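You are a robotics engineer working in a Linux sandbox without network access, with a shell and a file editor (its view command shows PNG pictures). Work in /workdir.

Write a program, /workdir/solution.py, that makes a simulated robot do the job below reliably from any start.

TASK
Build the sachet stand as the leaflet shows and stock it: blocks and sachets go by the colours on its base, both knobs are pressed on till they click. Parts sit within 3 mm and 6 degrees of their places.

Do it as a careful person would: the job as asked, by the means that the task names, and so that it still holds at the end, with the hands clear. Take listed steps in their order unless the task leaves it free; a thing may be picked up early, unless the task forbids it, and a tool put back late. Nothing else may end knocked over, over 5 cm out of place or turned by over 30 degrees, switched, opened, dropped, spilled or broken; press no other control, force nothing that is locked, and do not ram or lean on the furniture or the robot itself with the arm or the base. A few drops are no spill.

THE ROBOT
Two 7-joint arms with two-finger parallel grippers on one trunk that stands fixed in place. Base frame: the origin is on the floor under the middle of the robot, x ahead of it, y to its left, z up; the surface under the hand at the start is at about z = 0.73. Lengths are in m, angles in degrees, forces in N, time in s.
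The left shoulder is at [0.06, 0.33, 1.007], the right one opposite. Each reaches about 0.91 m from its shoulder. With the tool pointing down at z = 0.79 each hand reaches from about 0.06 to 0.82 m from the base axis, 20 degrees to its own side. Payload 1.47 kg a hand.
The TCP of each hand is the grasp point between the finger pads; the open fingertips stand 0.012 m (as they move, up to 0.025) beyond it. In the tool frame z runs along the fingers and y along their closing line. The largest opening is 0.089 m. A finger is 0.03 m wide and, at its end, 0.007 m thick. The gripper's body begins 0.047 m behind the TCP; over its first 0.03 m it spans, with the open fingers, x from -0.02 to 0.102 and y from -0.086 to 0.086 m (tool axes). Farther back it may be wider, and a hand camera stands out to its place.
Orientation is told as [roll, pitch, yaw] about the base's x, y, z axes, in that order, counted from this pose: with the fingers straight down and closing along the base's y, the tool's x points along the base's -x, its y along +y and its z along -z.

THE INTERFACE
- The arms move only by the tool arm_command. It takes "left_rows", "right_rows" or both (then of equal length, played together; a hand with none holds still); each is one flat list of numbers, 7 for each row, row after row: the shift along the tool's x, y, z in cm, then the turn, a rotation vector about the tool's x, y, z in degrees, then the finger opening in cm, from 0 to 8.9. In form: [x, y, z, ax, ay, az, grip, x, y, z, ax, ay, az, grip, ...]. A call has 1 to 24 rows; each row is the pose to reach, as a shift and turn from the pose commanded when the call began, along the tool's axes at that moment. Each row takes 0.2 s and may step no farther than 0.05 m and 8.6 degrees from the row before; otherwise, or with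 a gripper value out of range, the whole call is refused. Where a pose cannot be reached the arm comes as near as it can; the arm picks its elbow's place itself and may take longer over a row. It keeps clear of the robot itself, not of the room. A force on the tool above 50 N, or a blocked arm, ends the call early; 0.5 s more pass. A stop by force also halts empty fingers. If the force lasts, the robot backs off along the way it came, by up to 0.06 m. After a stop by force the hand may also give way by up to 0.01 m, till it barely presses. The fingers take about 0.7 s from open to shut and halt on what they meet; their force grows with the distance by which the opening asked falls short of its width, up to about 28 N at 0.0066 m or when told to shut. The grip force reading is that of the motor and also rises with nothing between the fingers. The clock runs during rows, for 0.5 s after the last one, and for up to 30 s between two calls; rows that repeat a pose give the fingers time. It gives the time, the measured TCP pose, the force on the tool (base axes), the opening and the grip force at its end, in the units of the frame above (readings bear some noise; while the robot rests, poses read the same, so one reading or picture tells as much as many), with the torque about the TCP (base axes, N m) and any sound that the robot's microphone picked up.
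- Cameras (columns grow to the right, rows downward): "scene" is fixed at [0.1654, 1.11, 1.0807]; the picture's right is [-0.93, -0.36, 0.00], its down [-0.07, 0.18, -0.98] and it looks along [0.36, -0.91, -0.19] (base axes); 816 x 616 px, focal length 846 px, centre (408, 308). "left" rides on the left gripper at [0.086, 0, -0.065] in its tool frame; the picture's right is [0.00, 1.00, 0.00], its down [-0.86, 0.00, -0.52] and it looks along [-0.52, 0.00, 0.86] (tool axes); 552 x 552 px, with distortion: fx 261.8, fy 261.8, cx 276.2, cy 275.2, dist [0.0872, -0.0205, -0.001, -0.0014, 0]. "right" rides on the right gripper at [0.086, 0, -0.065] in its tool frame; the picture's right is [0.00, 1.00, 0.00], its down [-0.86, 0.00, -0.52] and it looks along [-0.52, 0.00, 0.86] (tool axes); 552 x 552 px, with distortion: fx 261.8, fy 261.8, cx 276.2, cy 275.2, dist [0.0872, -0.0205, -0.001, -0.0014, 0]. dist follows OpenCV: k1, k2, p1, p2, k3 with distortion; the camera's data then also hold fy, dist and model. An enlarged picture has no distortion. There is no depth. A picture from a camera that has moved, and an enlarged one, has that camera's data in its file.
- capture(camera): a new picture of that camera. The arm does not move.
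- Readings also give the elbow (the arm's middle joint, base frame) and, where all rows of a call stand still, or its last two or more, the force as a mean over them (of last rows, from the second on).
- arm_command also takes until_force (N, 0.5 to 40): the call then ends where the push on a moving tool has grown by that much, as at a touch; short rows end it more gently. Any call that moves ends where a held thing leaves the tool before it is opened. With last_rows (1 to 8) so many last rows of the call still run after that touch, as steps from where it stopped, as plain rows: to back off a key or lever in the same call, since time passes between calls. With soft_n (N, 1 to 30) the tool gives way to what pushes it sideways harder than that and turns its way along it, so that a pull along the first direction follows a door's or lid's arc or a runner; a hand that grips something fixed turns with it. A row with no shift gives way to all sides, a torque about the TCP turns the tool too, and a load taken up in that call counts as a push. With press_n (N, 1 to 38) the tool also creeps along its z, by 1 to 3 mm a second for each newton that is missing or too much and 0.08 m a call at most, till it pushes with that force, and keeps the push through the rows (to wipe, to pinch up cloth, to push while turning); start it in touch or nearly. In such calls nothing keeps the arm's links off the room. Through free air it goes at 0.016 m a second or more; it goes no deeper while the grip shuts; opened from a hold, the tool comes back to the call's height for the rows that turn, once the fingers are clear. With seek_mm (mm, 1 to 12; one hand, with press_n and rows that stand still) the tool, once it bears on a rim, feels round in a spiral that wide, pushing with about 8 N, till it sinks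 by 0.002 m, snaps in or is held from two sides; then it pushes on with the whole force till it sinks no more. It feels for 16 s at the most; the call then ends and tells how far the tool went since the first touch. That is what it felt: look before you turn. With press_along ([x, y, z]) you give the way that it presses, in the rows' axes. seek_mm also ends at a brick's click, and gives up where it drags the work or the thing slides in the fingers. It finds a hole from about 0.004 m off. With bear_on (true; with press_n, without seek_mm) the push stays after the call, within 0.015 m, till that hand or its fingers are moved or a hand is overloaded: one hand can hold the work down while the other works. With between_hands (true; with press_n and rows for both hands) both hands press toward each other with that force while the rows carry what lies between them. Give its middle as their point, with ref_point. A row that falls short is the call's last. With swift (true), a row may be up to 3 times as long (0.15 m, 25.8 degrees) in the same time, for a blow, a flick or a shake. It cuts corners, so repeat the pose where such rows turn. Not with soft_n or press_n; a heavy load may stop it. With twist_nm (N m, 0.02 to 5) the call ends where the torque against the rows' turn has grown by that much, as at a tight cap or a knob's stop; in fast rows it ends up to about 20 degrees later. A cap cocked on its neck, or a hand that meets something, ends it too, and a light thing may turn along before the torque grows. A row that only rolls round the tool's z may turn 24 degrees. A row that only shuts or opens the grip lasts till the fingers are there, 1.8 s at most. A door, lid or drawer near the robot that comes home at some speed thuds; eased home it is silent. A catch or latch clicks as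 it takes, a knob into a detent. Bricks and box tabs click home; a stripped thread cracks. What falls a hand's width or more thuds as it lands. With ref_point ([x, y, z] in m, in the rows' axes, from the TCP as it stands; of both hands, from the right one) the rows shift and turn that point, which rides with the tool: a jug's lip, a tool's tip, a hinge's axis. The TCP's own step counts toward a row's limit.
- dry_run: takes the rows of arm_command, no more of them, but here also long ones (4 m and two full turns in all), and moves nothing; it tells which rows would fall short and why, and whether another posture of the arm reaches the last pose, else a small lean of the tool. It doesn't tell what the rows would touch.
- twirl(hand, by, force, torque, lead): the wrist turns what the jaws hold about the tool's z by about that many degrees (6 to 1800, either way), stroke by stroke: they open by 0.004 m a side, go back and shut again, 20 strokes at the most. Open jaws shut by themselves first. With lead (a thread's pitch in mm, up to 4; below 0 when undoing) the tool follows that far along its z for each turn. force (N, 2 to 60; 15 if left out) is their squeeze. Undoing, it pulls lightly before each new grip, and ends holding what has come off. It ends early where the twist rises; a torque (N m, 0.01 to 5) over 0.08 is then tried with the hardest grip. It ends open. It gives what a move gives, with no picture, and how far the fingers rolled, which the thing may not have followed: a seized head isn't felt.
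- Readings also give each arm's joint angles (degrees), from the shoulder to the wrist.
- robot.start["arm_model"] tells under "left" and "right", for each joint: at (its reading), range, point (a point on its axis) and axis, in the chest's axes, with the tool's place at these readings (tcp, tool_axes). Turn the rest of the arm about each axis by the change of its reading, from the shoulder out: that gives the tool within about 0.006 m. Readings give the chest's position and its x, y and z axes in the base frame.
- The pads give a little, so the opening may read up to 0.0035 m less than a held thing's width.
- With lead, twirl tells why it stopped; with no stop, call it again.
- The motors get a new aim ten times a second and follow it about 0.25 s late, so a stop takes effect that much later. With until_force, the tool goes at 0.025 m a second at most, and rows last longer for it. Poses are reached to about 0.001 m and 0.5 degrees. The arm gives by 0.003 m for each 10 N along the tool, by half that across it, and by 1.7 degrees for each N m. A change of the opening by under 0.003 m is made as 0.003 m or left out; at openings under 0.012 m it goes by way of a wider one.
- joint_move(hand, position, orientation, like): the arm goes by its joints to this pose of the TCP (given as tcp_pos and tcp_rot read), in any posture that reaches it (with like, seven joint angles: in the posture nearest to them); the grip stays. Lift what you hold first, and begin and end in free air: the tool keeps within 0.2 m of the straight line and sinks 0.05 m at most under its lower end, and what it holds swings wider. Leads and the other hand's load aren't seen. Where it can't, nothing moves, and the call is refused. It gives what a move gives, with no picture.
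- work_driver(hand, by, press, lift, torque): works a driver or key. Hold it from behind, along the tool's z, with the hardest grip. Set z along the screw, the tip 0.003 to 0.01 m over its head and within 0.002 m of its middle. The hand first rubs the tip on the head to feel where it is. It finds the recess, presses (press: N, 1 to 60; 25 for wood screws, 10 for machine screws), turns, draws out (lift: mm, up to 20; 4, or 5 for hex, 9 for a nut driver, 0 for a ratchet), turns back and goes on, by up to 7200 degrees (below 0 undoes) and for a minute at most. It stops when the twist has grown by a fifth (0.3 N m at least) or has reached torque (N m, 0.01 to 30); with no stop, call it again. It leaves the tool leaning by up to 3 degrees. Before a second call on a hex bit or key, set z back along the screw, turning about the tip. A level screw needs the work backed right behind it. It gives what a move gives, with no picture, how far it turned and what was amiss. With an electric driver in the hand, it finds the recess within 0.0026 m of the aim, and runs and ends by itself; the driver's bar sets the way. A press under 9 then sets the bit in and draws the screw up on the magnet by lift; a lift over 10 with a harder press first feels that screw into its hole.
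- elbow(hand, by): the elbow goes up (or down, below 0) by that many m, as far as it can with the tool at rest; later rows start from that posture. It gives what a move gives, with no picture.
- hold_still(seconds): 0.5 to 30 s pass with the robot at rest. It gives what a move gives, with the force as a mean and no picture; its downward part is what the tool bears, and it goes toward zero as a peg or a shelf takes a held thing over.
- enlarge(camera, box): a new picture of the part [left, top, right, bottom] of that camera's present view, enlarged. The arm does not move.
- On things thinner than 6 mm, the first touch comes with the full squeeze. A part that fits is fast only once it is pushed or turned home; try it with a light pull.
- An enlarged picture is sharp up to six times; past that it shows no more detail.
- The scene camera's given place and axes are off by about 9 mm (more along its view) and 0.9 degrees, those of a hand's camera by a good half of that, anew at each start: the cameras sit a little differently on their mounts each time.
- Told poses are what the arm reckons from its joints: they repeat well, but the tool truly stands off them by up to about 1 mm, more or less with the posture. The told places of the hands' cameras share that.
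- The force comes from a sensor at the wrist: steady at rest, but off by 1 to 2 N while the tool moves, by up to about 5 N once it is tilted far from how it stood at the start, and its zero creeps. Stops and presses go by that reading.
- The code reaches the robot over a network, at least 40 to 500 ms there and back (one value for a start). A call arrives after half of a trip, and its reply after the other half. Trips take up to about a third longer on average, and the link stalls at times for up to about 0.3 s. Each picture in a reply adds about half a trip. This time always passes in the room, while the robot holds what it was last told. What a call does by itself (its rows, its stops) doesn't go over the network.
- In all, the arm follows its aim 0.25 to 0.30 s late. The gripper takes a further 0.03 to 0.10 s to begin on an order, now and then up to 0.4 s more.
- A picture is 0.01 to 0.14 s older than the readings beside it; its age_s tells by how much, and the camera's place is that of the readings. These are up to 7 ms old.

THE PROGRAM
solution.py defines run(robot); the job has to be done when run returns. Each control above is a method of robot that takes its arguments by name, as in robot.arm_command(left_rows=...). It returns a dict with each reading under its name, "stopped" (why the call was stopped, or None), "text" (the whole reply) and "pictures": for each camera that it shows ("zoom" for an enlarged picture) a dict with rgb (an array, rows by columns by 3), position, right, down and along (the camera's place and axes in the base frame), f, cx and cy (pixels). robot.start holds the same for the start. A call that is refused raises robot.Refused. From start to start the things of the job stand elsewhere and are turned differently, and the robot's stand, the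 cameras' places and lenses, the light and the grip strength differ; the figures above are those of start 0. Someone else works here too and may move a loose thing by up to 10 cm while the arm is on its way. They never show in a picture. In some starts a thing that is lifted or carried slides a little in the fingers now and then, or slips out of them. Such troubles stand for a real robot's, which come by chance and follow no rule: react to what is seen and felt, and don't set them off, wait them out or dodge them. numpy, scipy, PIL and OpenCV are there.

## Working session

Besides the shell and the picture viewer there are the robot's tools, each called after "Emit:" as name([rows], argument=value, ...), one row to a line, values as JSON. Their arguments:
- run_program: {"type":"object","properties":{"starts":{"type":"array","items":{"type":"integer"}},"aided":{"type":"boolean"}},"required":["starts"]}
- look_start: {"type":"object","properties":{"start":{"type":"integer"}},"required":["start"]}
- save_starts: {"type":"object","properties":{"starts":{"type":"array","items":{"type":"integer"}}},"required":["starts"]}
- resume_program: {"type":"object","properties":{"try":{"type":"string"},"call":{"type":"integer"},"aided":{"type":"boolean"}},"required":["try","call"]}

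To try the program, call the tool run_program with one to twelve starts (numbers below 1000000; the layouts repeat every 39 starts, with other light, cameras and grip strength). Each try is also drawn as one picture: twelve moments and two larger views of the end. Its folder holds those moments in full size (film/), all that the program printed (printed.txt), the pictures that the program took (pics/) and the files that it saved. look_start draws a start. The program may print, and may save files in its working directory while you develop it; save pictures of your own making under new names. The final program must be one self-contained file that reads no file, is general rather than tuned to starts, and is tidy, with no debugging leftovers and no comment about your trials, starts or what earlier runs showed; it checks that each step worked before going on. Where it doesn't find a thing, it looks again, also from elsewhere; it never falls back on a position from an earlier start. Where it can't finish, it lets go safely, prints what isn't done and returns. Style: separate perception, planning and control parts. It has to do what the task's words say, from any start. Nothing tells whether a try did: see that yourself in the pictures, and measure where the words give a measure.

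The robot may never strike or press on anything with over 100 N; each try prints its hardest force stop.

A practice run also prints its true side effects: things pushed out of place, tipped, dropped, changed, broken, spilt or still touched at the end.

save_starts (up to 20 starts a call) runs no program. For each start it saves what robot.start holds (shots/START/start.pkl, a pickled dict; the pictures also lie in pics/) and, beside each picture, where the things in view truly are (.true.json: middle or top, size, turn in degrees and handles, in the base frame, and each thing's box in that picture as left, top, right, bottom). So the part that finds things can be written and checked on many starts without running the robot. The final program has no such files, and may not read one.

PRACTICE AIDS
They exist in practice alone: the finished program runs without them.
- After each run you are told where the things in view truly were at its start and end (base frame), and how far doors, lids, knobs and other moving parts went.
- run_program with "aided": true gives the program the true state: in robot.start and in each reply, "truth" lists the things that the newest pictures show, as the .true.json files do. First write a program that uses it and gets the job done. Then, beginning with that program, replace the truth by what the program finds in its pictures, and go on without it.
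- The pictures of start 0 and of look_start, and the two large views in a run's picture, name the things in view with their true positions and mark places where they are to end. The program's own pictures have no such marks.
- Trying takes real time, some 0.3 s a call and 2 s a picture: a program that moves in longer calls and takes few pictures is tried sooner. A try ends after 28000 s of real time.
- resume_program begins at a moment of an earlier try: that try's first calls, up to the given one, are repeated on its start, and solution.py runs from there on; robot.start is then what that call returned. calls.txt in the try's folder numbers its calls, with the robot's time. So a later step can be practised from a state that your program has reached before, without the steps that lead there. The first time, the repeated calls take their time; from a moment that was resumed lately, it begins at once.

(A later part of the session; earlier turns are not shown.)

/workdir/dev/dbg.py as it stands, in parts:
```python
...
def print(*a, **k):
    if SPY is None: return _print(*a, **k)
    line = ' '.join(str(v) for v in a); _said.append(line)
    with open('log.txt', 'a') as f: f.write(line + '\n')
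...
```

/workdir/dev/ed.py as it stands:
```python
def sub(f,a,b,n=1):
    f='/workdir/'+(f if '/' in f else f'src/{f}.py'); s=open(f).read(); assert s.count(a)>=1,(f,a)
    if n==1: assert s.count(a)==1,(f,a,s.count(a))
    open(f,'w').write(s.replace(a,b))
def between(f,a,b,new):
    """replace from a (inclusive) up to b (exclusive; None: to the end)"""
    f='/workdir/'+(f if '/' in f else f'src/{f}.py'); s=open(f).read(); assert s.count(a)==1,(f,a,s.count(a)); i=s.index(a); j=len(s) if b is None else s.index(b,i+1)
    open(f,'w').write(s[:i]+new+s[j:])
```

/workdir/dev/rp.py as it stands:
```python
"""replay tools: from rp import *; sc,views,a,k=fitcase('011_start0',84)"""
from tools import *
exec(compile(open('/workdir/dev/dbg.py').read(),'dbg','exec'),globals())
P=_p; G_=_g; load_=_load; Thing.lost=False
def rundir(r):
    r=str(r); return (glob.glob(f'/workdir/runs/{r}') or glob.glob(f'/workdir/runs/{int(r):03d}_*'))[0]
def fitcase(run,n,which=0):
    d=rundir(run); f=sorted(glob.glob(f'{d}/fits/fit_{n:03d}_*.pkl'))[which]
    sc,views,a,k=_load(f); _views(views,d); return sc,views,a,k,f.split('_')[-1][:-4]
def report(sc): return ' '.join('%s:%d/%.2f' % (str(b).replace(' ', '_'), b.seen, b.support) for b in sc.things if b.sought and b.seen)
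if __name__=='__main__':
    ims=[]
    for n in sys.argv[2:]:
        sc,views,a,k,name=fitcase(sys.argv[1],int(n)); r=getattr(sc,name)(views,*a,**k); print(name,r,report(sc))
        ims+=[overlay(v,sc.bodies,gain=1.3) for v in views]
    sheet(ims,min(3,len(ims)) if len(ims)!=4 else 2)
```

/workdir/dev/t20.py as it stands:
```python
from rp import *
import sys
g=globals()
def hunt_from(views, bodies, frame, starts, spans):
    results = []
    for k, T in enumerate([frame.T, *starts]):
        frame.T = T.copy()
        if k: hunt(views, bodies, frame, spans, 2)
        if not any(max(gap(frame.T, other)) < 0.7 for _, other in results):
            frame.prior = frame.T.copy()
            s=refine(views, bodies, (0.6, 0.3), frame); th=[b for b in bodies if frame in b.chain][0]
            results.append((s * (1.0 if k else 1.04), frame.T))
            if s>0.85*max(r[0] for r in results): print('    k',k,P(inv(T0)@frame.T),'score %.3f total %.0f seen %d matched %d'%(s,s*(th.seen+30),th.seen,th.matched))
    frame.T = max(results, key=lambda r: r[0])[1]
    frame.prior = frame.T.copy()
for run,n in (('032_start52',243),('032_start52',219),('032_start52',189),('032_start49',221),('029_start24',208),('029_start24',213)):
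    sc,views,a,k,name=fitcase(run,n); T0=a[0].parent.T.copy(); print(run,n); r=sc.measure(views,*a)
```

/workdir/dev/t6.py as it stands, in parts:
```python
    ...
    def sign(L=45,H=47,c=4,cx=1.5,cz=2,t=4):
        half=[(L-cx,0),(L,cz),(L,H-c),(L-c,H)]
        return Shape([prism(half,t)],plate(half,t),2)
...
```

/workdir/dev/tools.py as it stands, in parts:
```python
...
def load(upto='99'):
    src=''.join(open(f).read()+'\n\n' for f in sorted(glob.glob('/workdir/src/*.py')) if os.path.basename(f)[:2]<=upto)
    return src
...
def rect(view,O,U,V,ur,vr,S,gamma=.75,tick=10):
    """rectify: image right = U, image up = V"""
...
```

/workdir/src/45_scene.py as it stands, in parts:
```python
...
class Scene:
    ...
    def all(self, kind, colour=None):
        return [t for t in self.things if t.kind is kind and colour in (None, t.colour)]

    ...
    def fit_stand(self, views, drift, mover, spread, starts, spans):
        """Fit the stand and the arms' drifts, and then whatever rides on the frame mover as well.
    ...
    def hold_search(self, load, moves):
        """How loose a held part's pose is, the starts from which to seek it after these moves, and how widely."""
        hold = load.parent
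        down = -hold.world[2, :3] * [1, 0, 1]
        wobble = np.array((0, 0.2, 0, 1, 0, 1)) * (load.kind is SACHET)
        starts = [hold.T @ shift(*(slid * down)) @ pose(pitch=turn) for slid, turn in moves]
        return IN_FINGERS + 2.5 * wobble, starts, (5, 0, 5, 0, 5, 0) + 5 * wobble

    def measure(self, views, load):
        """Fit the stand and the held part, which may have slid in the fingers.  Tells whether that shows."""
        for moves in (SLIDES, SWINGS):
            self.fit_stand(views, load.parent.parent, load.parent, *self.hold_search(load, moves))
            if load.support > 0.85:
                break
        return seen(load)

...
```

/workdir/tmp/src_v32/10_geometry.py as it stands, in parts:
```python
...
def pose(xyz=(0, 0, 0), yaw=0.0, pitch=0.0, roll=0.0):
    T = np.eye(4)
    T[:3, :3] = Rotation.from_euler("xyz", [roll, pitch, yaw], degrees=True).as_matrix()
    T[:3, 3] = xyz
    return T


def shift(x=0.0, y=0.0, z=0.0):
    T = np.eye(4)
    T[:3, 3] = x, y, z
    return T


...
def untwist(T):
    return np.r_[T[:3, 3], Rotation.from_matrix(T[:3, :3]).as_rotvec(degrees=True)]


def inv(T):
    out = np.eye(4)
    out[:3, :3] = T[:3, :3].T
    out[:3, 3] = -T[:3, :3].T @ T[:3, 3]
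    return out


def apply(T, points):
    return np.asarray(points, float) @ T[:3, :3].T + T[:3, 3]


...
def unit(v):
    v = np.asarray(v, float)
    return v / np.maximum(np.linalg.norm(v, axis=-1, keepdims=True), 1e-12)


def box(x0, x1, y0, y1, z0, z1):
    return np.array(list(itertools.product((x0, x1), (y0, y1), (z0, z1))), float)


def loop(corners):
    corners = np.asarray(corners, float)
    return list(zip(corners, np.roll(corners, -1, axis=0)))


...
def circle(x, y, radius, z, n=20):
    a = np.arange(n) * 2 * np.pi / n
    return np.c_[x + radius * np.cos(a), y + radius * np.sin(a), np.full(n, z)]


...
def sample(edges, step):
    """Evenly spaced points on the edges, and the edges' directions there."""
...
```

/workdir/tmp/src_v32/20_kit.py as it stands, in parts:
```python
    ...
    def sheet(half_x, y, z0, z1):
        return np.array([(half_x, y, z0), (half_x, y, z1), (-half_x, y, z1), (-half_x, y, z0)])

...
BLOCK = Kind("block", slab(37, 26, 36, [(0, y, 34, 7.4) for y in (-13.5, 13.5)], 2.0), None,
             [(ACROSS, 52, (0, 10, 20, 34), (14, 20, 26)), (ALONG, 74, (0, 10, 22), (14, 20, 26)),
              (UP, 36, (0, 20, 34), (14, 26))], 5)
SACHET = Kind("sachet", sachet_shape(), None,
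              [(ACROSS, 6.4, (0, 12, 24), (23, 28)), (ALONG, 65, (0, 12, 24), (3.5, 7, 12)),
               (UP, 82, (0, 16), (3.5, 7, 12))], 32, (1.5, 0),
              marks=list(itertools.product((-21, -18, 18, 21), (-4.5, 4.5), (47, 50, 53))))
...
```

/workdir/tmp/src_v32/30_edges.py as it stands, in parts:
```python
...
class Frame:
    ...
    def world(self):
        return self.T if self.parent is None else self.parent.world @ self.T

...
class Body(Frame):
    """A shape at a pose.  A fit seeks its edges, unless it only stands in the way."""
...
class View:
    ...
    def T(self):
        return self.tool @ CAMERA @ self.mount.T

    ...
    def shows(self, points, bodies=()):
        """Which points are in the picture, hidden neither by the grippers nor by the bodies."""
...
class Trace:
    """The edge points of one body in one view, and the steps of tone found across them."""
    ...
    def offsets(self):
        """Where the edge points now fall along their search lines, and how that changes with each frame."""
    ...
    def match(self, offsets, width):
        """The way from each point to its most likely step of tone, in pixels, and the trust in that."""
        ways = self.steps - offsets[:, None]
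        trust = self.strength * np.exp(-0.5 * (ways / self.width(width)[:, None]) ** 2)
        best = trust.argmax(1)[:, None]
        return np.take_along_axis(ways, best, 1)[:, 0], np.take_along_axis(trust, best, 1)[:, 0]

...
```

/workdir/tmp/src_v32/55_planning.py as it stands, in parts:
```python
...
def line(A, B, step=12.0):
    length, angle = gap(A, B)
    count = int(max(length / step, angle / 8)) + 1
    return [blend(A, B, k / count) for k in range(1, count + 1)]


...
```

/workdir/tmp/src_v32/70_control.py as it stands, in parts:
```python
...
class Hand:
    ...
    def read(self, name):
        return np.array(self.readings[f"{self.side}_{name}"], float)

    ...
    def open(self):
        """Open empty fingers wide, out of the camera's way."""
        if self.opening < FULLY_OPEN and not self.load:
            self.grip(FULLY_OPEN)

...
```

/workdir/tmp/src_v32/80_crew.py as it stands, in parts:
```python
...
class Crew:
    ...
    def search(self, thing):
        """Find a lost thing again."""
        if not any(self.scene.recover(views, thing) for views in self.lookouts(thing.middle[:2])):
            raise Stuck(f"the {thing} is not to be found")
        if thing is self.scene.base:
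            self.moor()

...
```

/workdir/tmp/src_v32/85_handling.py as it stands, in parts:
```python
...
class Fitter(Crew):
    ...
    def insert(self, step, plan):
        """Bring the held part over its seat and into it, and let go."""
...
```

```bash
cd /workdir; sed -i 's/^for run,n in/import tools; tools.hunt_from=hunt_from\nfor run,n in/' dev/t20.py; ./py dev/t20.py
```

```text
032_start52 243
    k 0 (-0.3 -0.2 -0.5 | 0.4 -0.2 0.2) score 0.566 total 327 seen 548 matched 525
    k 2 (-0.4 -0.2 -0.2 | 0.3 -0.1 0.2) score 0.568 total 328 seen 548 matched 497
    k 3 (-1.8 -0.0 3.2 | 0.3 0.1 0.1) score 0.554 total 333 seen 572 matched 477
    k 4 (-4.0 -0.2 7.7 | 1.4 -1.3 0.7) score 0.592 total 299 seen 475 matched 431
    k 5 (-8.6 0.6 19.5 | 0.8 -0.5 0.2) score 0.603 total 307 seen 480 matched 442
    k 7 (-4.0 -0.4 7.3 | 2.0 -2.1 1.0) score 0.603 total 320 seen 501 matched 456
032_start52 219
    k 0 (-0.3 0.1 0.1 | 0.3 0.0 -0.0) score 0.538 total 365 seen 649 matched 565
    k 2 (1.3 0.4 -2.5 | 0.1 0.2 -0.3) score 0.497 total 332 seen 638 matched 479
    k 3 (-2.3 0.1 4.9 | -0.6 0.7 -0.8) score 0.568 total 356 seen 596 matched 508
    k 4 (-2.3 0.1 4.9 | -0.6 0.7 -0.8) score 0.568 total 357 seen 598 matched 505
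    k 5 (-8.4 -0.3 17.0 | -2.6 2.9 -1.5) score 0.535 total 301 seen 532 matched 399
    k 7 (-4.7 -1.2 6.3 | 5.2 -5.0 3.3) score 0.495 total 275 seen 526 matched 403
    k 0 (-2.2 0.1 4.9 | -0.5 0.7 -0.8) score 0.569 total 356 seen 596 matched 509
    k 21 (-6.0 0.2 13.0 | -3.6 4.0 -2.2) score 0.520 total 310 seen 567 matched 443
032_start52 189
    k 0 (-0.5 0.0 0.3 | 0.5 0.0 0.2) score 0.535 total 343 seen 611 matched 515
    k 2 (-0.9 -0.4 -0.1 | 0.8 -0.2 0.7) score 0.545 total 334 seen 582 matched 450
    k 4 (-2.0 0.1 5.3 | -0.5 0.7 -0.7) score 0.557 total 367 seen 628 matched 532
    k 5 (-6.0 -0.5 14.1 | -1.6 2.0 -0.7) score 0.512 total 294 seen 545 matched 422
    k 0 (-2.0 0.1 5.3 | -0.5 0.7 -0.6) score 0.552 total 357 seen 617 matched 519
    k 21 (-5.7 -0.4 13.6 | -2.0 2.4 -0.9) score 0.514 total 287 seen 529 matched 410
032_start49 221
    k 0 (-0.3 -0.0 0.2 | 0.3 -0.6 0.2) score 0.572 total 378 seen 631 matched 571
    k 2 (1.2 0.2 -2.6 | 0.1 -0.2 0.0) score 0.530 total 342 seen 616 matched 481
    k 3 (-2.2 -0.2 4.5 | -0.5 0.9 -0.1) score 0.610 total 395 seen 618 matched 549
029_start24 208
    k 0 (-1.1 -0.2 0.7 | -0.6 -0.5 -0.5) score 0.478 total 311 seen 621 matched 418
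    k 1 (-0.5 -0.5 -3.5 | 0.7 -1.8 0.2) score 0.494 total 311 seen 600 matched 433
    k 2 (-0.6 -0.5 -1.8 | -0.8 -0.4 -0.6) score 0.492 total 319 seen 619 matched 455
    k 3 (-2.8 -0.8 3.9 | 0.2 -1.3 -0.1) score 0.512 total 329 seen 613 matched 434
    k 4 (-5.1 -0.9 12.0 | -0.7 -0.4 -0.6) score 0.570 total 379 seen 635 matched 529
    k 7 (-4.6 0.4 9.2 | 2.3 -3.9 2.8) score 0.550 total 339 seen 587 matched 478
    k 0 (-5.1 -0.8 12.1 | -0.8 -0.4 -0.6) score 0.571 total 380 seen 635 matched 525
    k 4 (-4.8 -1.2 8.3 | 2.2 -3.4 1.0) score 0.549 total 346 seen 600 matched 481
029_start24 213
    k 0 (-0.0 0.0 -0.2 | 0.1 -0.1 -0.1) score 0.523 total 421 seen 775 matched 612
    k 2 (1.1 0.0 -4.6 | 0.7 -0.7 0.3) score 0.602 total 469 seen 749 matched 658
    k 3 (-1.7 -0.2 4.8 | 0.4 -0.3 0.2) score 0.528 total 427 seen 778 matched 578
    k 4 (-3.4 -0.3 11.1 | 0.1 -0.1 0.1) score 0.557 total 373 seen 641 matched 512
    k 5 (-4.4 -0.3 15.0 | -0.0 0.0 -0.0) score 0.574 total 384 seen 639 matched 523
```

```bash
cd /workdir; cat > dev/t21.py <<'E'
# collect sachet measure cases: (run, call) and the pose that the run found
from rp import *
import re
num=r'\(([-\d. ]+)\| ([-\d. ]+)\)'
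out=[]
for d in sorted(sum((glob.glob(f'/workdir/runs/{r}_*') for r in ('029','031','032')),[])):
    L=open(d+'/log.txt').read().split('\n'); k=0
    for i,l in enumerate(L):
        if l.startswith('-- '): k=0
        if '_measure' in l and L[i+1].strip().startswith('miss'):
            m=re.search(r'(\w+_sachet):(\d+)/([\d.]+)',l); k+=1
            if m:
                h=re.findall(num,L[i+1])[1]; lows=[float(re.findall(num,x)[0][0].split()[2]) for x in L[i+2:i+9] if x.strip().startswith('low')]
                out.append((d.split('/')[-1],int(l.split()[0][4:7]),k,m[1],int(m[2]),float(m[3]),np.array((h[0]+h[1]).split(),float),lows[:1]))
pickle.dump(out,open('tmp/sachet_cases.pkl','wb')); print(len(out))
good=[c for c in out if c[2]==1 and c[5]>0.88]; print(len(good))
ims=[]
for c in good[::len(good)//12][:12]:
    sc,views,a,k,name=fitcase(c[0],c[1]); th=a[0]; hold=th.parent
    sc.measure(views,th); v=views[-1]; T=th.world; eye=apply(inv(T),v.T[:3,3]); s=np.sign(eye[1]); print(c[:2],unit(eye-[0,0,40]))
    ims.append(rect(v,apply(T,(0,3.3*s,0)),-s*T[:3,0],T[:3,2],(-36,36),(-4,86),5))
sheet(ims,4)
E
./py dev/t21.py
```

```text
440
142
('029_start14', 117) [ 0.46 -0.8   0.39]
('029_start16', 167) [ 0.37 -0.83  0.41]
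('029_start18', 159) [ 0.49 -0.78  0.4 ]
('029_start20', 112) [ 0.43 -0.82  0.37]
('029_start24', 164) [-0.56  0.69  0.46]
('031_start27', 218) [-0.57  0.65  0.5 ]
('031_start30', 145) [ 0.44 -0.8   0.4 ]
('031_start33', 161) [ 0.57 -0.73  0.38]
('031_start36', 160) [ 0.34 -0.85  0.4 ]
('032_start39', 114) [-0.43  0.8   0.41]
('032_start41', 152) [ 0.59 -0.69  0.41]
('032_start43', 115) [ 0.46 -0.81  0.37]
```

View /workdir/tmp/m.png

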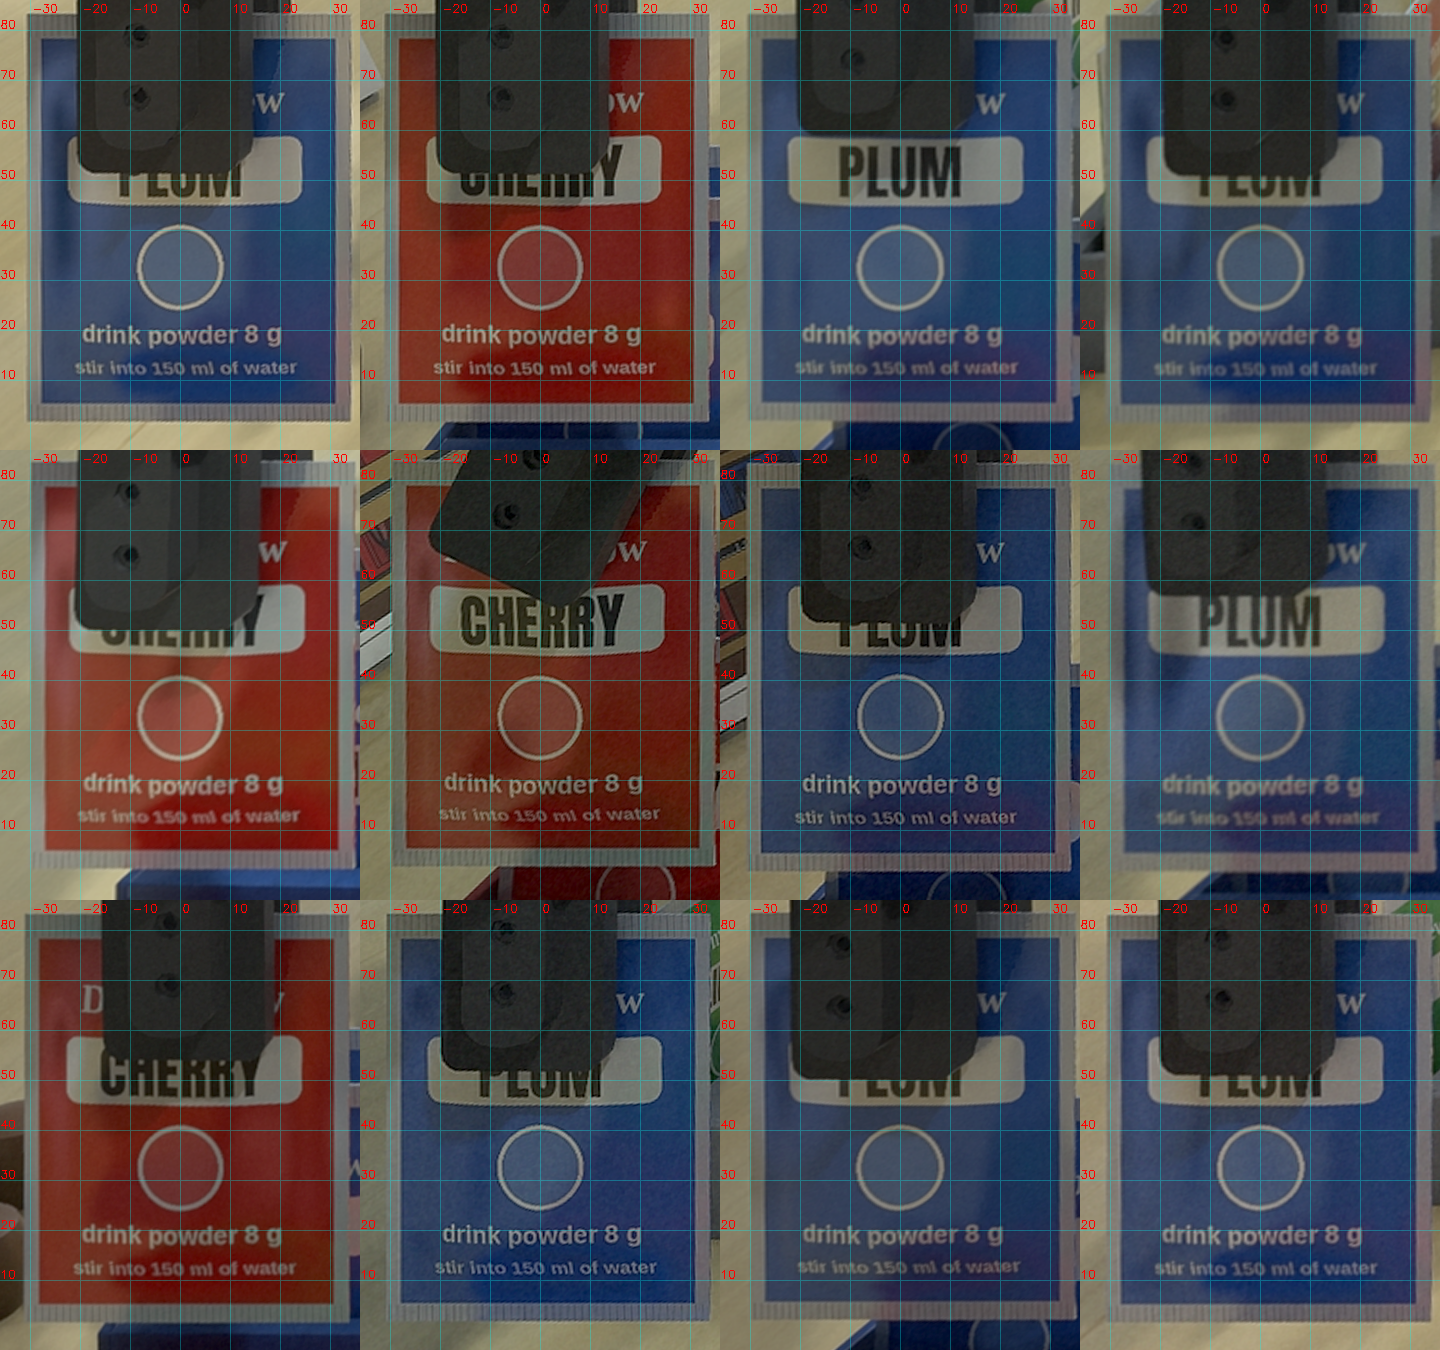

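```bash
cd /workdir; cat > dev/t22.py <<'E'
from rp import *
cases=pickle.load(open('tmp/sachet_cases.pkl','rb'))
good=[c for c in cases if c[2]==1 and c[5]>0.88][::2]
data=[]
for c in good:
    sc,views,a,k,name=fitcase(c[0],c[1]); th=a[0]
    th.parent.T=None
    sc,views,a,k,name=fitcase(c[0],c[1]); th=a[0]
    sc.fit_stand(views,th.parent.parent,th.parent,*sc.hold_search(th,((0,0),)))
    v=views[-1]; data.append((v.rgb,v,th.world,[b for b in sc.bodies if b is not th]))
    v._others=[Body(b.shape,b.world) for b in sc.bodies if b is not th]
class B: pass
def model(p,s):
    a=np.radians(np.arange(0,360,12)); out=[]
    for r in (p['ro'],p['ri']):
        z=p['zc']+r*np.sin(a); x=r*np.cos(a)
        out.append((np.c_[x,s*(p['yr']+p['yrz']*(z-32)-p['yrx']*(x/8)**2),z],np.c_[-np.sin(a),0*a,np.cos(a)]))
    x=np.arange(-20,20.1,2.)
    for z,y0,y1 in ((p['z0'],p['y00'],p['y01']),(p['z1'],p['y10'],p['y11'])):
        out.append((np.c_[x,s*(y0+(y1-y0)*(x/23)**2),x*0+z],np.tile([1.,0,0],(len(x),1))))
    z=np.arange(48,57.,2)
    for e in (1,-1): out.append((np.c_[z*0+e*p['hx'],z*0+s*p['ye'],z],np.tile([0,0,1.],(len(z),1))))
    return np.vstack([o[0] for o in out]),np.vstack([o[1] for o in out])
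p=dict(ro=8.7,ri=7.6,zc=32.4,yr=3.6,yrz=0,yrx=0,z0=45,y00=3.6,y01=2,z1=58.3,y10=3.2,y11=2,hx=23.4,ye=2); keys=list(p)
for width in (0.6,0.6,0.4,0.4,0.3,0.3):
    A=[];b=[];tr=[]
    for _,v,T,_o in data:
        s=np.sign(apply(inv(T),v.T[:3,3])[1]); pts,tan=model(p,s); sh=v.shows(apply(T,pts),v._others)
        body=Body(SACHET.shape,T); t=Trace(v,body,pts[sh],tan[sh],3*width)
        if t.count!=sh.sum(): continue
        o,sl=t.offsets(); ways,trust=t.match(o,width)
        J=np.array([(((model({**p,k:p[k]+1e-3},s)[0]-pts)[sh]/1e-3)*sl[body][:,:3]).sum(1) for k in keys]).T
        w=np.sqrt(trust)/t.width(width); A.append(J*w[:,None]); b.append(ways*w); q=np.full(len(pts),np.nan); q[sh]=trust>0.2; tr.append(q)
    A=np.vstack(A);b=np.concatenate(b); C=np.linalg.inv(A.T@A+np.eye(len(keys))*2); x=C@A.T@b
    for k,d in zip(keys,x): p[k]+=d
    print(len(tr),' '.join(f'{k}={p[k]:.2f}' for k in keys))
print(np.sqrt(np.diag(C))); m=np.nanmean(tr,0); print(m[:30].mean(),m[30:60].mean(),m[60:81].mean(),np.nanmean(m[81:102]),m[102:])
E
./py dev/t22.py 2>&1 | tail -12
```

```text
71 ro=8.55 ri=7.64 zc=32.59 yr=3.72 yrz=-0.02 yrx=0.20 z0=44.86 y00=3.14 y01=1.84 z1=58.64 y10=3.78 y11=2.39 hx=23.57 ye=1.71
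71 ro=8.52 ri=7.63 zc=32.65 yr=3.82 yrz=-0.03 yrx=0.31 z0=44.82 y00=3.05 y01=1.80 z1=58.77 y10=3.95 y11=2.65 hx=23.58 ye=1.70
71 ro=8.52 ri=7.56 zc=32.70 yr=3.85 yrz=-0.03 yrx=0.37 z0=44.82 y00=3.04 y01=1.81 z1=58.83 y10=4.04 y11=2.79 hx=23.58 ye=1.70
71 ro=8.54 ri=7.50 zc=32.72 yr=3.76 yrz=-0.02 yrx=0.30 z0=44.82 y00=3.04 y01=1.81 z1=58.85 y10=4.06 y11=2.84 hx=23.58 ye=1.70
71 ro=8.57 ri=7.46 zc=32.70 yr=3.57 yrz=-0.01 yrx=0.12 z0=44.82 y00=3.04 y01=1.81 z1=58.86 y10=4.07 y11=2.87 hx=23.58 ye=1.70
71 ro=8.58 ri=7.45 zc=32.69 yr=3.52 yrz=-0.00 yrx=0.07 z0=44.82 y00=3.04 y01=1.81 z1=58.86 y10=4.07 y11=2.87 hx=23.58 ye=1.70
[0.01 0.01 0.02 0.03 0.   0.04 0.05 0.09 0.1  0.12 0.18 0.22 0.02 0.03]
0.9295774647887323 0.9230046948356807 0.9285618472741207 0.9530812885613822 [0.97 0.97 0.99 0.96 0.93 0.97 0.96 0.96 0.96 0.89]
```

```bash
cd /workdir; cat > tmp/e.py <<'E'
import sys; sys.path.insert(0,'dev')
from ed import *
s=open('src/10_geometry.py').read().rstrip('\n')+'''


class Printed(Shape):
    """A pouch whose strokes of print show on the face that is turned to the eye."""

    def __init__(self, solids, edges, step, strokes):
        super().__init__(solids, edges, step, strokes)
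        self.strokes = sample(strokes, step)

    def outline(self, eye):
        points, tangents = self.strokes
        rays = unit(eye - points)
        steepness = rays[:, 1] * np.sign(points[:, 1])
        facing = steepness > 0.35
        # Along the line of sight to the front of the solid, which is thicker than the pouch and would hide them.
        forward = points[facing] + rays[facing] * ((self.high[1] - np.abs(points[facing, 1])) / steepness[facing])[:, None]
        return np.vstack([self.points, forward]), np.vstack([self.tangents, tangents[facing]])
'''
open('src/10_geometry.py','w').write(s)
between('20_kit','''    rim = sheet(32.5, 0, 0, 82)''','''def board_shape''','''    def label(side):
        border = [(x, 44.8) for x in range(-21, 22, 6)], [(x, 58.3) for x in range(-21, 22, 6)]
        lines = [*border, *([(x, 47), (x, 56)] for x in (-23.6, 23.6))]
        bent = [[np.array((x, side * (3.0 - (x / 20.7) ** 2), z)) for x, z in line] for line in lines]
        return [edge for line in bent for edge in zip(line, line[1:])]

    def ring(side):
        return [edge for r in (7.5, 8.55) for edge in loop(circle(0, 32.7, r, side * 3.5, 24)[:, [0, 2, 1]])]

    rim = sheet(32.5, 0, 0, 82)
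    seals = [edge for y in (-0.6, 0.6) for edge in loop(sheet(29.7, y, 3.7, 77.1))]
    pouch = np.vstack([rim, box(-16, 16, -3.2, 3.2, 20, 58), box(-5, 5, -4.4, 4.4, 35, 45)])
    return Printed([pouch], loop(rim) + seals, 2.0, label(1) + label(-1) + ring(1) + ring(-1))


''')
E
python3 tmp/e.py; ./py dev/t20.py
```

```text
032_start52 243
    k 0 (-0.3 -0.2 -0.2 | 0.3 -0.1 0.1) score 0.586 total 435 seen 712 matched 673
    k 2 (-0.3 -0.2 -0.3 | 0.4 -0.1 0.2) score 0.589 total 437 seen 713 matched 653
    k 6 (-0.5 -0.1 0.2 | -0.1 0.5 -0.2) score 0.569 total 422 seen 712 matched 673
032_start52 219
    k 0 (-0.3 0.1 0.2 | 0.5 -0.1 -0.0) score 0.558 total 475 seen 821 matched 741
    k 2 (-0.4 -0.0 0.1 | 0.5 -0.2 0.1) score 0.567 total 475 seen 808 matched 670
    k 3 (-0.3 0.1 0.3 | 0.5 -0.1 -0.1) score 0.558 total 475 seen 821 matched 753
    k 0 (-0.4 0.1 0.2 | 0.6 -0.2 0.0) score 0.560 total 477 seen 822 matched 688
032_start52 189
    k 0 (-0.5 0.0 0.5 | 0.6 -0.1 0.1) score 0.552 total 450 seen 785 matched 720
    k 2 (-0.8 -0.3 0.0 | 0.8 -0.3 0.6) score 0.561 total 439 seen 753 matched 602
    k 3 (-0.5 0.1 0.5 | 0.8 -0.2 0.2) score 0.555 total 457 seen 794 matched 717
    k 0 (-0.6 0.1 0.5 | 0.9 -0.2 0.2) score 0.556 total 459 seen 796 matched 678
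    k 13 (-1.1 -0.7 -0.2 | 0.5 0.1 0.4) score 0.551 total 447 seen 781 matched 669
032_start49 221
    k 0 (-0.4 -0.0 0.3 | 0.3 -0.5 0.1) score 0.567 total 470 seen 799 matched 718
    k 2 (-0.4 -0.0 0.3 | 0.3 -0.5 0.1) score 0.567 total 469 seen 797 matched 714
    k 3 (-1.0 -0.3 -0.4 | 0.3 -0.7 0.5) score 0.568 total 439 seen 743 matched 660
029_start24 208
    k 0 (-1.1 -0.3 -0.2 | 0.1 -1.2 -0.3) score 0.418 total 339 seen 781 matched 466
    k 1 (0.3 -0.4 -4.7 | -0.9 -0.3 -0.7) score 0.442 total 353 seen 768 matched 506
    k 2 (-0.4 -0.4 -5.0 | 2.0 -3.0 1.1) score 0.404 total 312 seen 742 matched 451
    k 3 (-3.2 -0.0 8.4 | 0.0 -1.2 -0.3) score 0.589 total 489 seen 800 matched 688
029_start24 213
    k 0 (-0.0 0.0 -0.1 | 0.1 -0.0 -0.1) score 0.457 total 457 seen 971 matched 668
    k 1 (1.4 0.4 -4.1 | 0.9 -0.8 0.3) score 0.608 total 583 seen 929 matched 839
    k 2 (0.7 -0.7 -5.2 | 0.4 -0.6 0.1) score 0.598 total 561 seen 908 matched 799
```

```bash
cd /workdir; cat > dev/t23.py <<'E'
from rp import *
import re
num=r'\(([-\d. ]+)\| ([-\d. ]+)\)'
cases=pickle.load(open('tmp/sachet_cases.pkl','rb'))
bad=[c for c in cases if c[2]==2 and c[7] and c[7][0]>5]
ok=[c for c in cases if c[2]==2 and c not in bad][::6] if 0 else [c for c in cases if c[2]==2 and c[7] and c[7][0]<=5][::6]
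part=int(sys.argv[1])
for c in (bad+ok)[part::2]:
    L=open(rundir(c[0])+'/log.txt').read().split('\n'); i=next(i for i,l in enumerate(L) if f'fit_{c[1]:03d}_measure' in l)
    old=np.array(''.join(re.findall(num,L[i+1])[0]).split(),float)
    sc,views,a,k,name=fitcase(c[0],c[1]); th=a[0]; t=time.time(); sc.measure(views,th); t=time.time()-t
    blk=next(b for b in sc.all(BLOCK) if b.colour==th.colour)
    seats_=[blk.world@shift(0,y,4)@pose(yaw=w) for y in (13.5,-13.5) for w in (0,180)]
    m=min((untwist(inv(s)@th.world) for s in seats_),key=lambda v:abs(v[1])+abs(v[5]))
    print(c[0],c[1],'L%.0f'%c[7][0],'old',old[[0,1,2,4]],'new-old',(m-old)[[0,1,2,4]].round(1),'sup %.2f→%.2f %.1fs'%(c[5],th.support,t),flush=True)
E
(OMP_NUM_THREADS=1 ./py dev/t23.py 0 > tmp/a0.txt & OMP_NUM_THREADS=1 ./py dev/t23.py 1 > tmp/a1.txt; wait); cat tmp/a0.txt tmp/a1.txt | sort -k3,3r | cut -c1-130
```

```text
029_start19 149 L32 old [-0.6 -0.9 36.9 -0.1] new-old [-0.   0.   0.  -0.1] sup 0.88→0.90 1.2s
029_start23 168 L32 old [ 0.3 -0.6 35.4  0.5] new-old [ 0.  -0.  -0.1  0. ] sup 0.89→0.89 1.3s
031_start28 186 L32 old [ 0.6  0.8 37.4 -0.1] new-old [-0.2  0.3 -0.8  0.3] sup 0.80→0.81 4.3s
032_start52 189 L27 old [ 1.8 -1.4 31.4 -0.4] new-old [-1.4  2.1  5.   0.9] sup 0.84→0.83 4.1s
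031_start26 251 L25 old [ 0.2 -0.5 37.   0.5] new-old [ 0.1 -0.1  0.1 -0.1] sup 0.92→0.92 1.1s
032_start46 235 L24 old [ 1.  -0.5 35.9  0.1] new-old [ 0.1 -0.1  0.  -0.1] sup 0.80→0.87 1.1s
032_start52 243 L11 old [-2.3  2.1 26.7  2.2] new-old [ 2.1 -2.   9.  -1.8] sup 0.90→0.89 1.0s
029_start18 140 L1 old [ 1.1  1.1 36.7 -0.1] new-old [ 0.   0.  -0.2 -0. ] sup 0.93→0.94 1.3s
029_start22 137 L1 old [-0.8  0.3 36.3  0.1] new-old [-0.1 -0.  -0.1  0. ] sup 0.87→0.90 1.3s
029_start23 145 L1 old [ 0.2  0.7 36.2  0.1] new-old [ 0.  -0.  -0.1  0.1] sup 0.90→0.91 1.3s
031_start30 220 L1 old [-1.1 -0.2 37.5  0.2] new-old [ 0.   0.  -0.1  0. ] sup 0.95→0.96 1.3s
031_start34 216 L1 old [ 0.2  0.  36.2  0.2] new-old [ 0.  0. -0. -0.] sup 1.00→1.00 1.2s
032_start41 225 L1 old [ 0.9 -1.  36.2 -0.3] new-old [-0.   0.1 -0.   0.1] sup 0.96→0.96 1.2s
032_start42 215 L1 old [-0.2  0.1 37.2 -0. ] new-old [-0.  -0.  -0.1  0. ] sup 0.98→0.98 1.2s
032_start45 217 L1 old [ 0.6  0.1 36.4 -0.1] new-old [ 0.   0.  -0.1  0. ] sup 0.93→0.94 1.3s
029_start15 123 L0 old [-0.4 -1.1 36.4 -0. ] new-old [-0.  -0.   0.  -0.1] sup 0.96→0.97 1.3s
029_start16 125 L0 old [-1.  -1.  36.8  0.1] new-old [ 0.   0.   0.1 -0.1] sup 0.95→0.96 1.3s
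029_start17 122 L0 old [-0.5  0.2 36.4  0.1] new-old [ 0.  -0.   0.1 -0. ] sup 0.93→0.94 1.2s
029_start19 125 L0 old [-1.1 -0.2 36.3  0.1] new-old [-0.  0. -0. -0.] sup 0.87→0.89 1.2s
029_start20 139 L0 old [-0.2  0.1 37.  -0.1] new-old [ 0. -0.  0.  0.] sup 0.99→1.00 1.3s
029_start21 208 L0 old [ 1.3  1.  37.3  0. ] new-old [ 0.  -0.  -0.2  0. ] sup 0.98→0.99 1.1s
029_start24 169 L0 old [ 0.3 -0.8 37.   0.5] new-old [ 0.  -0.  -0.1 -0.1] sup 0.94→0.95 1.2s
029_start25 163 L0 old [-0.4 -1.1 35.8 -0.1] new-old [ 0.1 -0.  -0.1  0. ] sup 0.95→0.96 1.3s
031_start26 182 L0 old [-0.1 -0.  36.9  0.2] new-old [ 0.  -0.  -0.1  0. ] sup 0.97→0.97 1.2s
031_start27 223 L0 old [ 1.  -0.3 37.4 -0.2] new-old [ 0.  -0.  -0.2 -0. ] sup 0.94→0.95 1.2s
031_start28 214 L0 old [ 1.9  0.  35.7  0.3] new-old [ 0.1  0.   0.  -0.1] sup 0.77→0.79 4.3s
031_start29 220 L0 old [ 0.7 -0.2 36.6 -0.5] new-old [ 0.  -0.  -0.   0.1] sup 0.95→0.96 1.2s
031_start31 211 L0 old [-0.3 -0.2 36.3  0.1] new-old [-0.  0.  0.  0.] sup 0.92→0.93 1.3s
031_start32 232 L0 old [-0.4 -0.8 36.  -0.3] new-old [-0.   0.   0.   0.1] sup 0.88→0.91 1.2s
031_start33 235 L0 old [-0.1 -0.2 35.2  0.3] new-old [ 0.1  0.   0.2 -0. ] sup 0.83→0.86 1.2s
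031_start35 218 L0 old [-0.4 -0.5 35.6 -0.1] new-old [-0. -0. -0.  0.] sup 0.90→0.91 1.2s
031_start36 210 L0 old [-4.8 -4.8 37.1 -0. ] new-old [-0.1  0.  -0.1  0. ] sup 0.97→0.97 1.3s
031_start37 220 L0 old [-0.5  0.5 37.1  0.4] new-old [ 0.1  0.  -0.  -0.1] sup 0.79→0.82 4.2s
032_start39 209 L0 old [ 0.2 -0.3 36.4  0.1] new-old [ 0.1 -0.1 -0.  -0.1] sup 0.95→0.95 1.2s
032_start40 259 L0 old [ 0.1  0.2 36.5 -0.2] new-old [ 0.   0.  -0.1  0. ] sup 0.98→0.98 1.2s
032_start43 217 L0 old [ 0.2 -0.9 37.2 -0.2] new-old [ 0.   0.1 -0.1  0.1] sup 0.96→0.96 1.2s
032_start44 278 L0 old [-0.4 -0.1 36.3 -0.4] new-old [-0.1  0.   0.1  0. ] sup 0.97→0.97 1.1s
032_start50 249 L0 old [-0.4  0.2 36.9 -0.2] new-old [-0.1  0.   0.2  0.4] sup 0.90→0.92 1.0s
032_start49 271 L-1 old [ 0.3  1.7 37.4 -0.7] new-old [ 0.  0. -0. -0.] sup 0.76→0.76 3.4s
029_start14 122 L-0 old [-0.3 -0.5 36.5 -0.1] new-old [-0. -0.  0. -0.] sup 0.97→0.97 1.2s
032_start38 243 L-0 old [-0.2  0.  35.6  0.4] new-old [ 0.1 -0.   0.1 -0.1] sup 0.81→0.87 1.2s
032_start46 213 L-0 old [ 0.   0.3 36.   0.4] new-old [ 0.1 -0.   0.  -0.1] sup 0.92→0.94 1.2s
```

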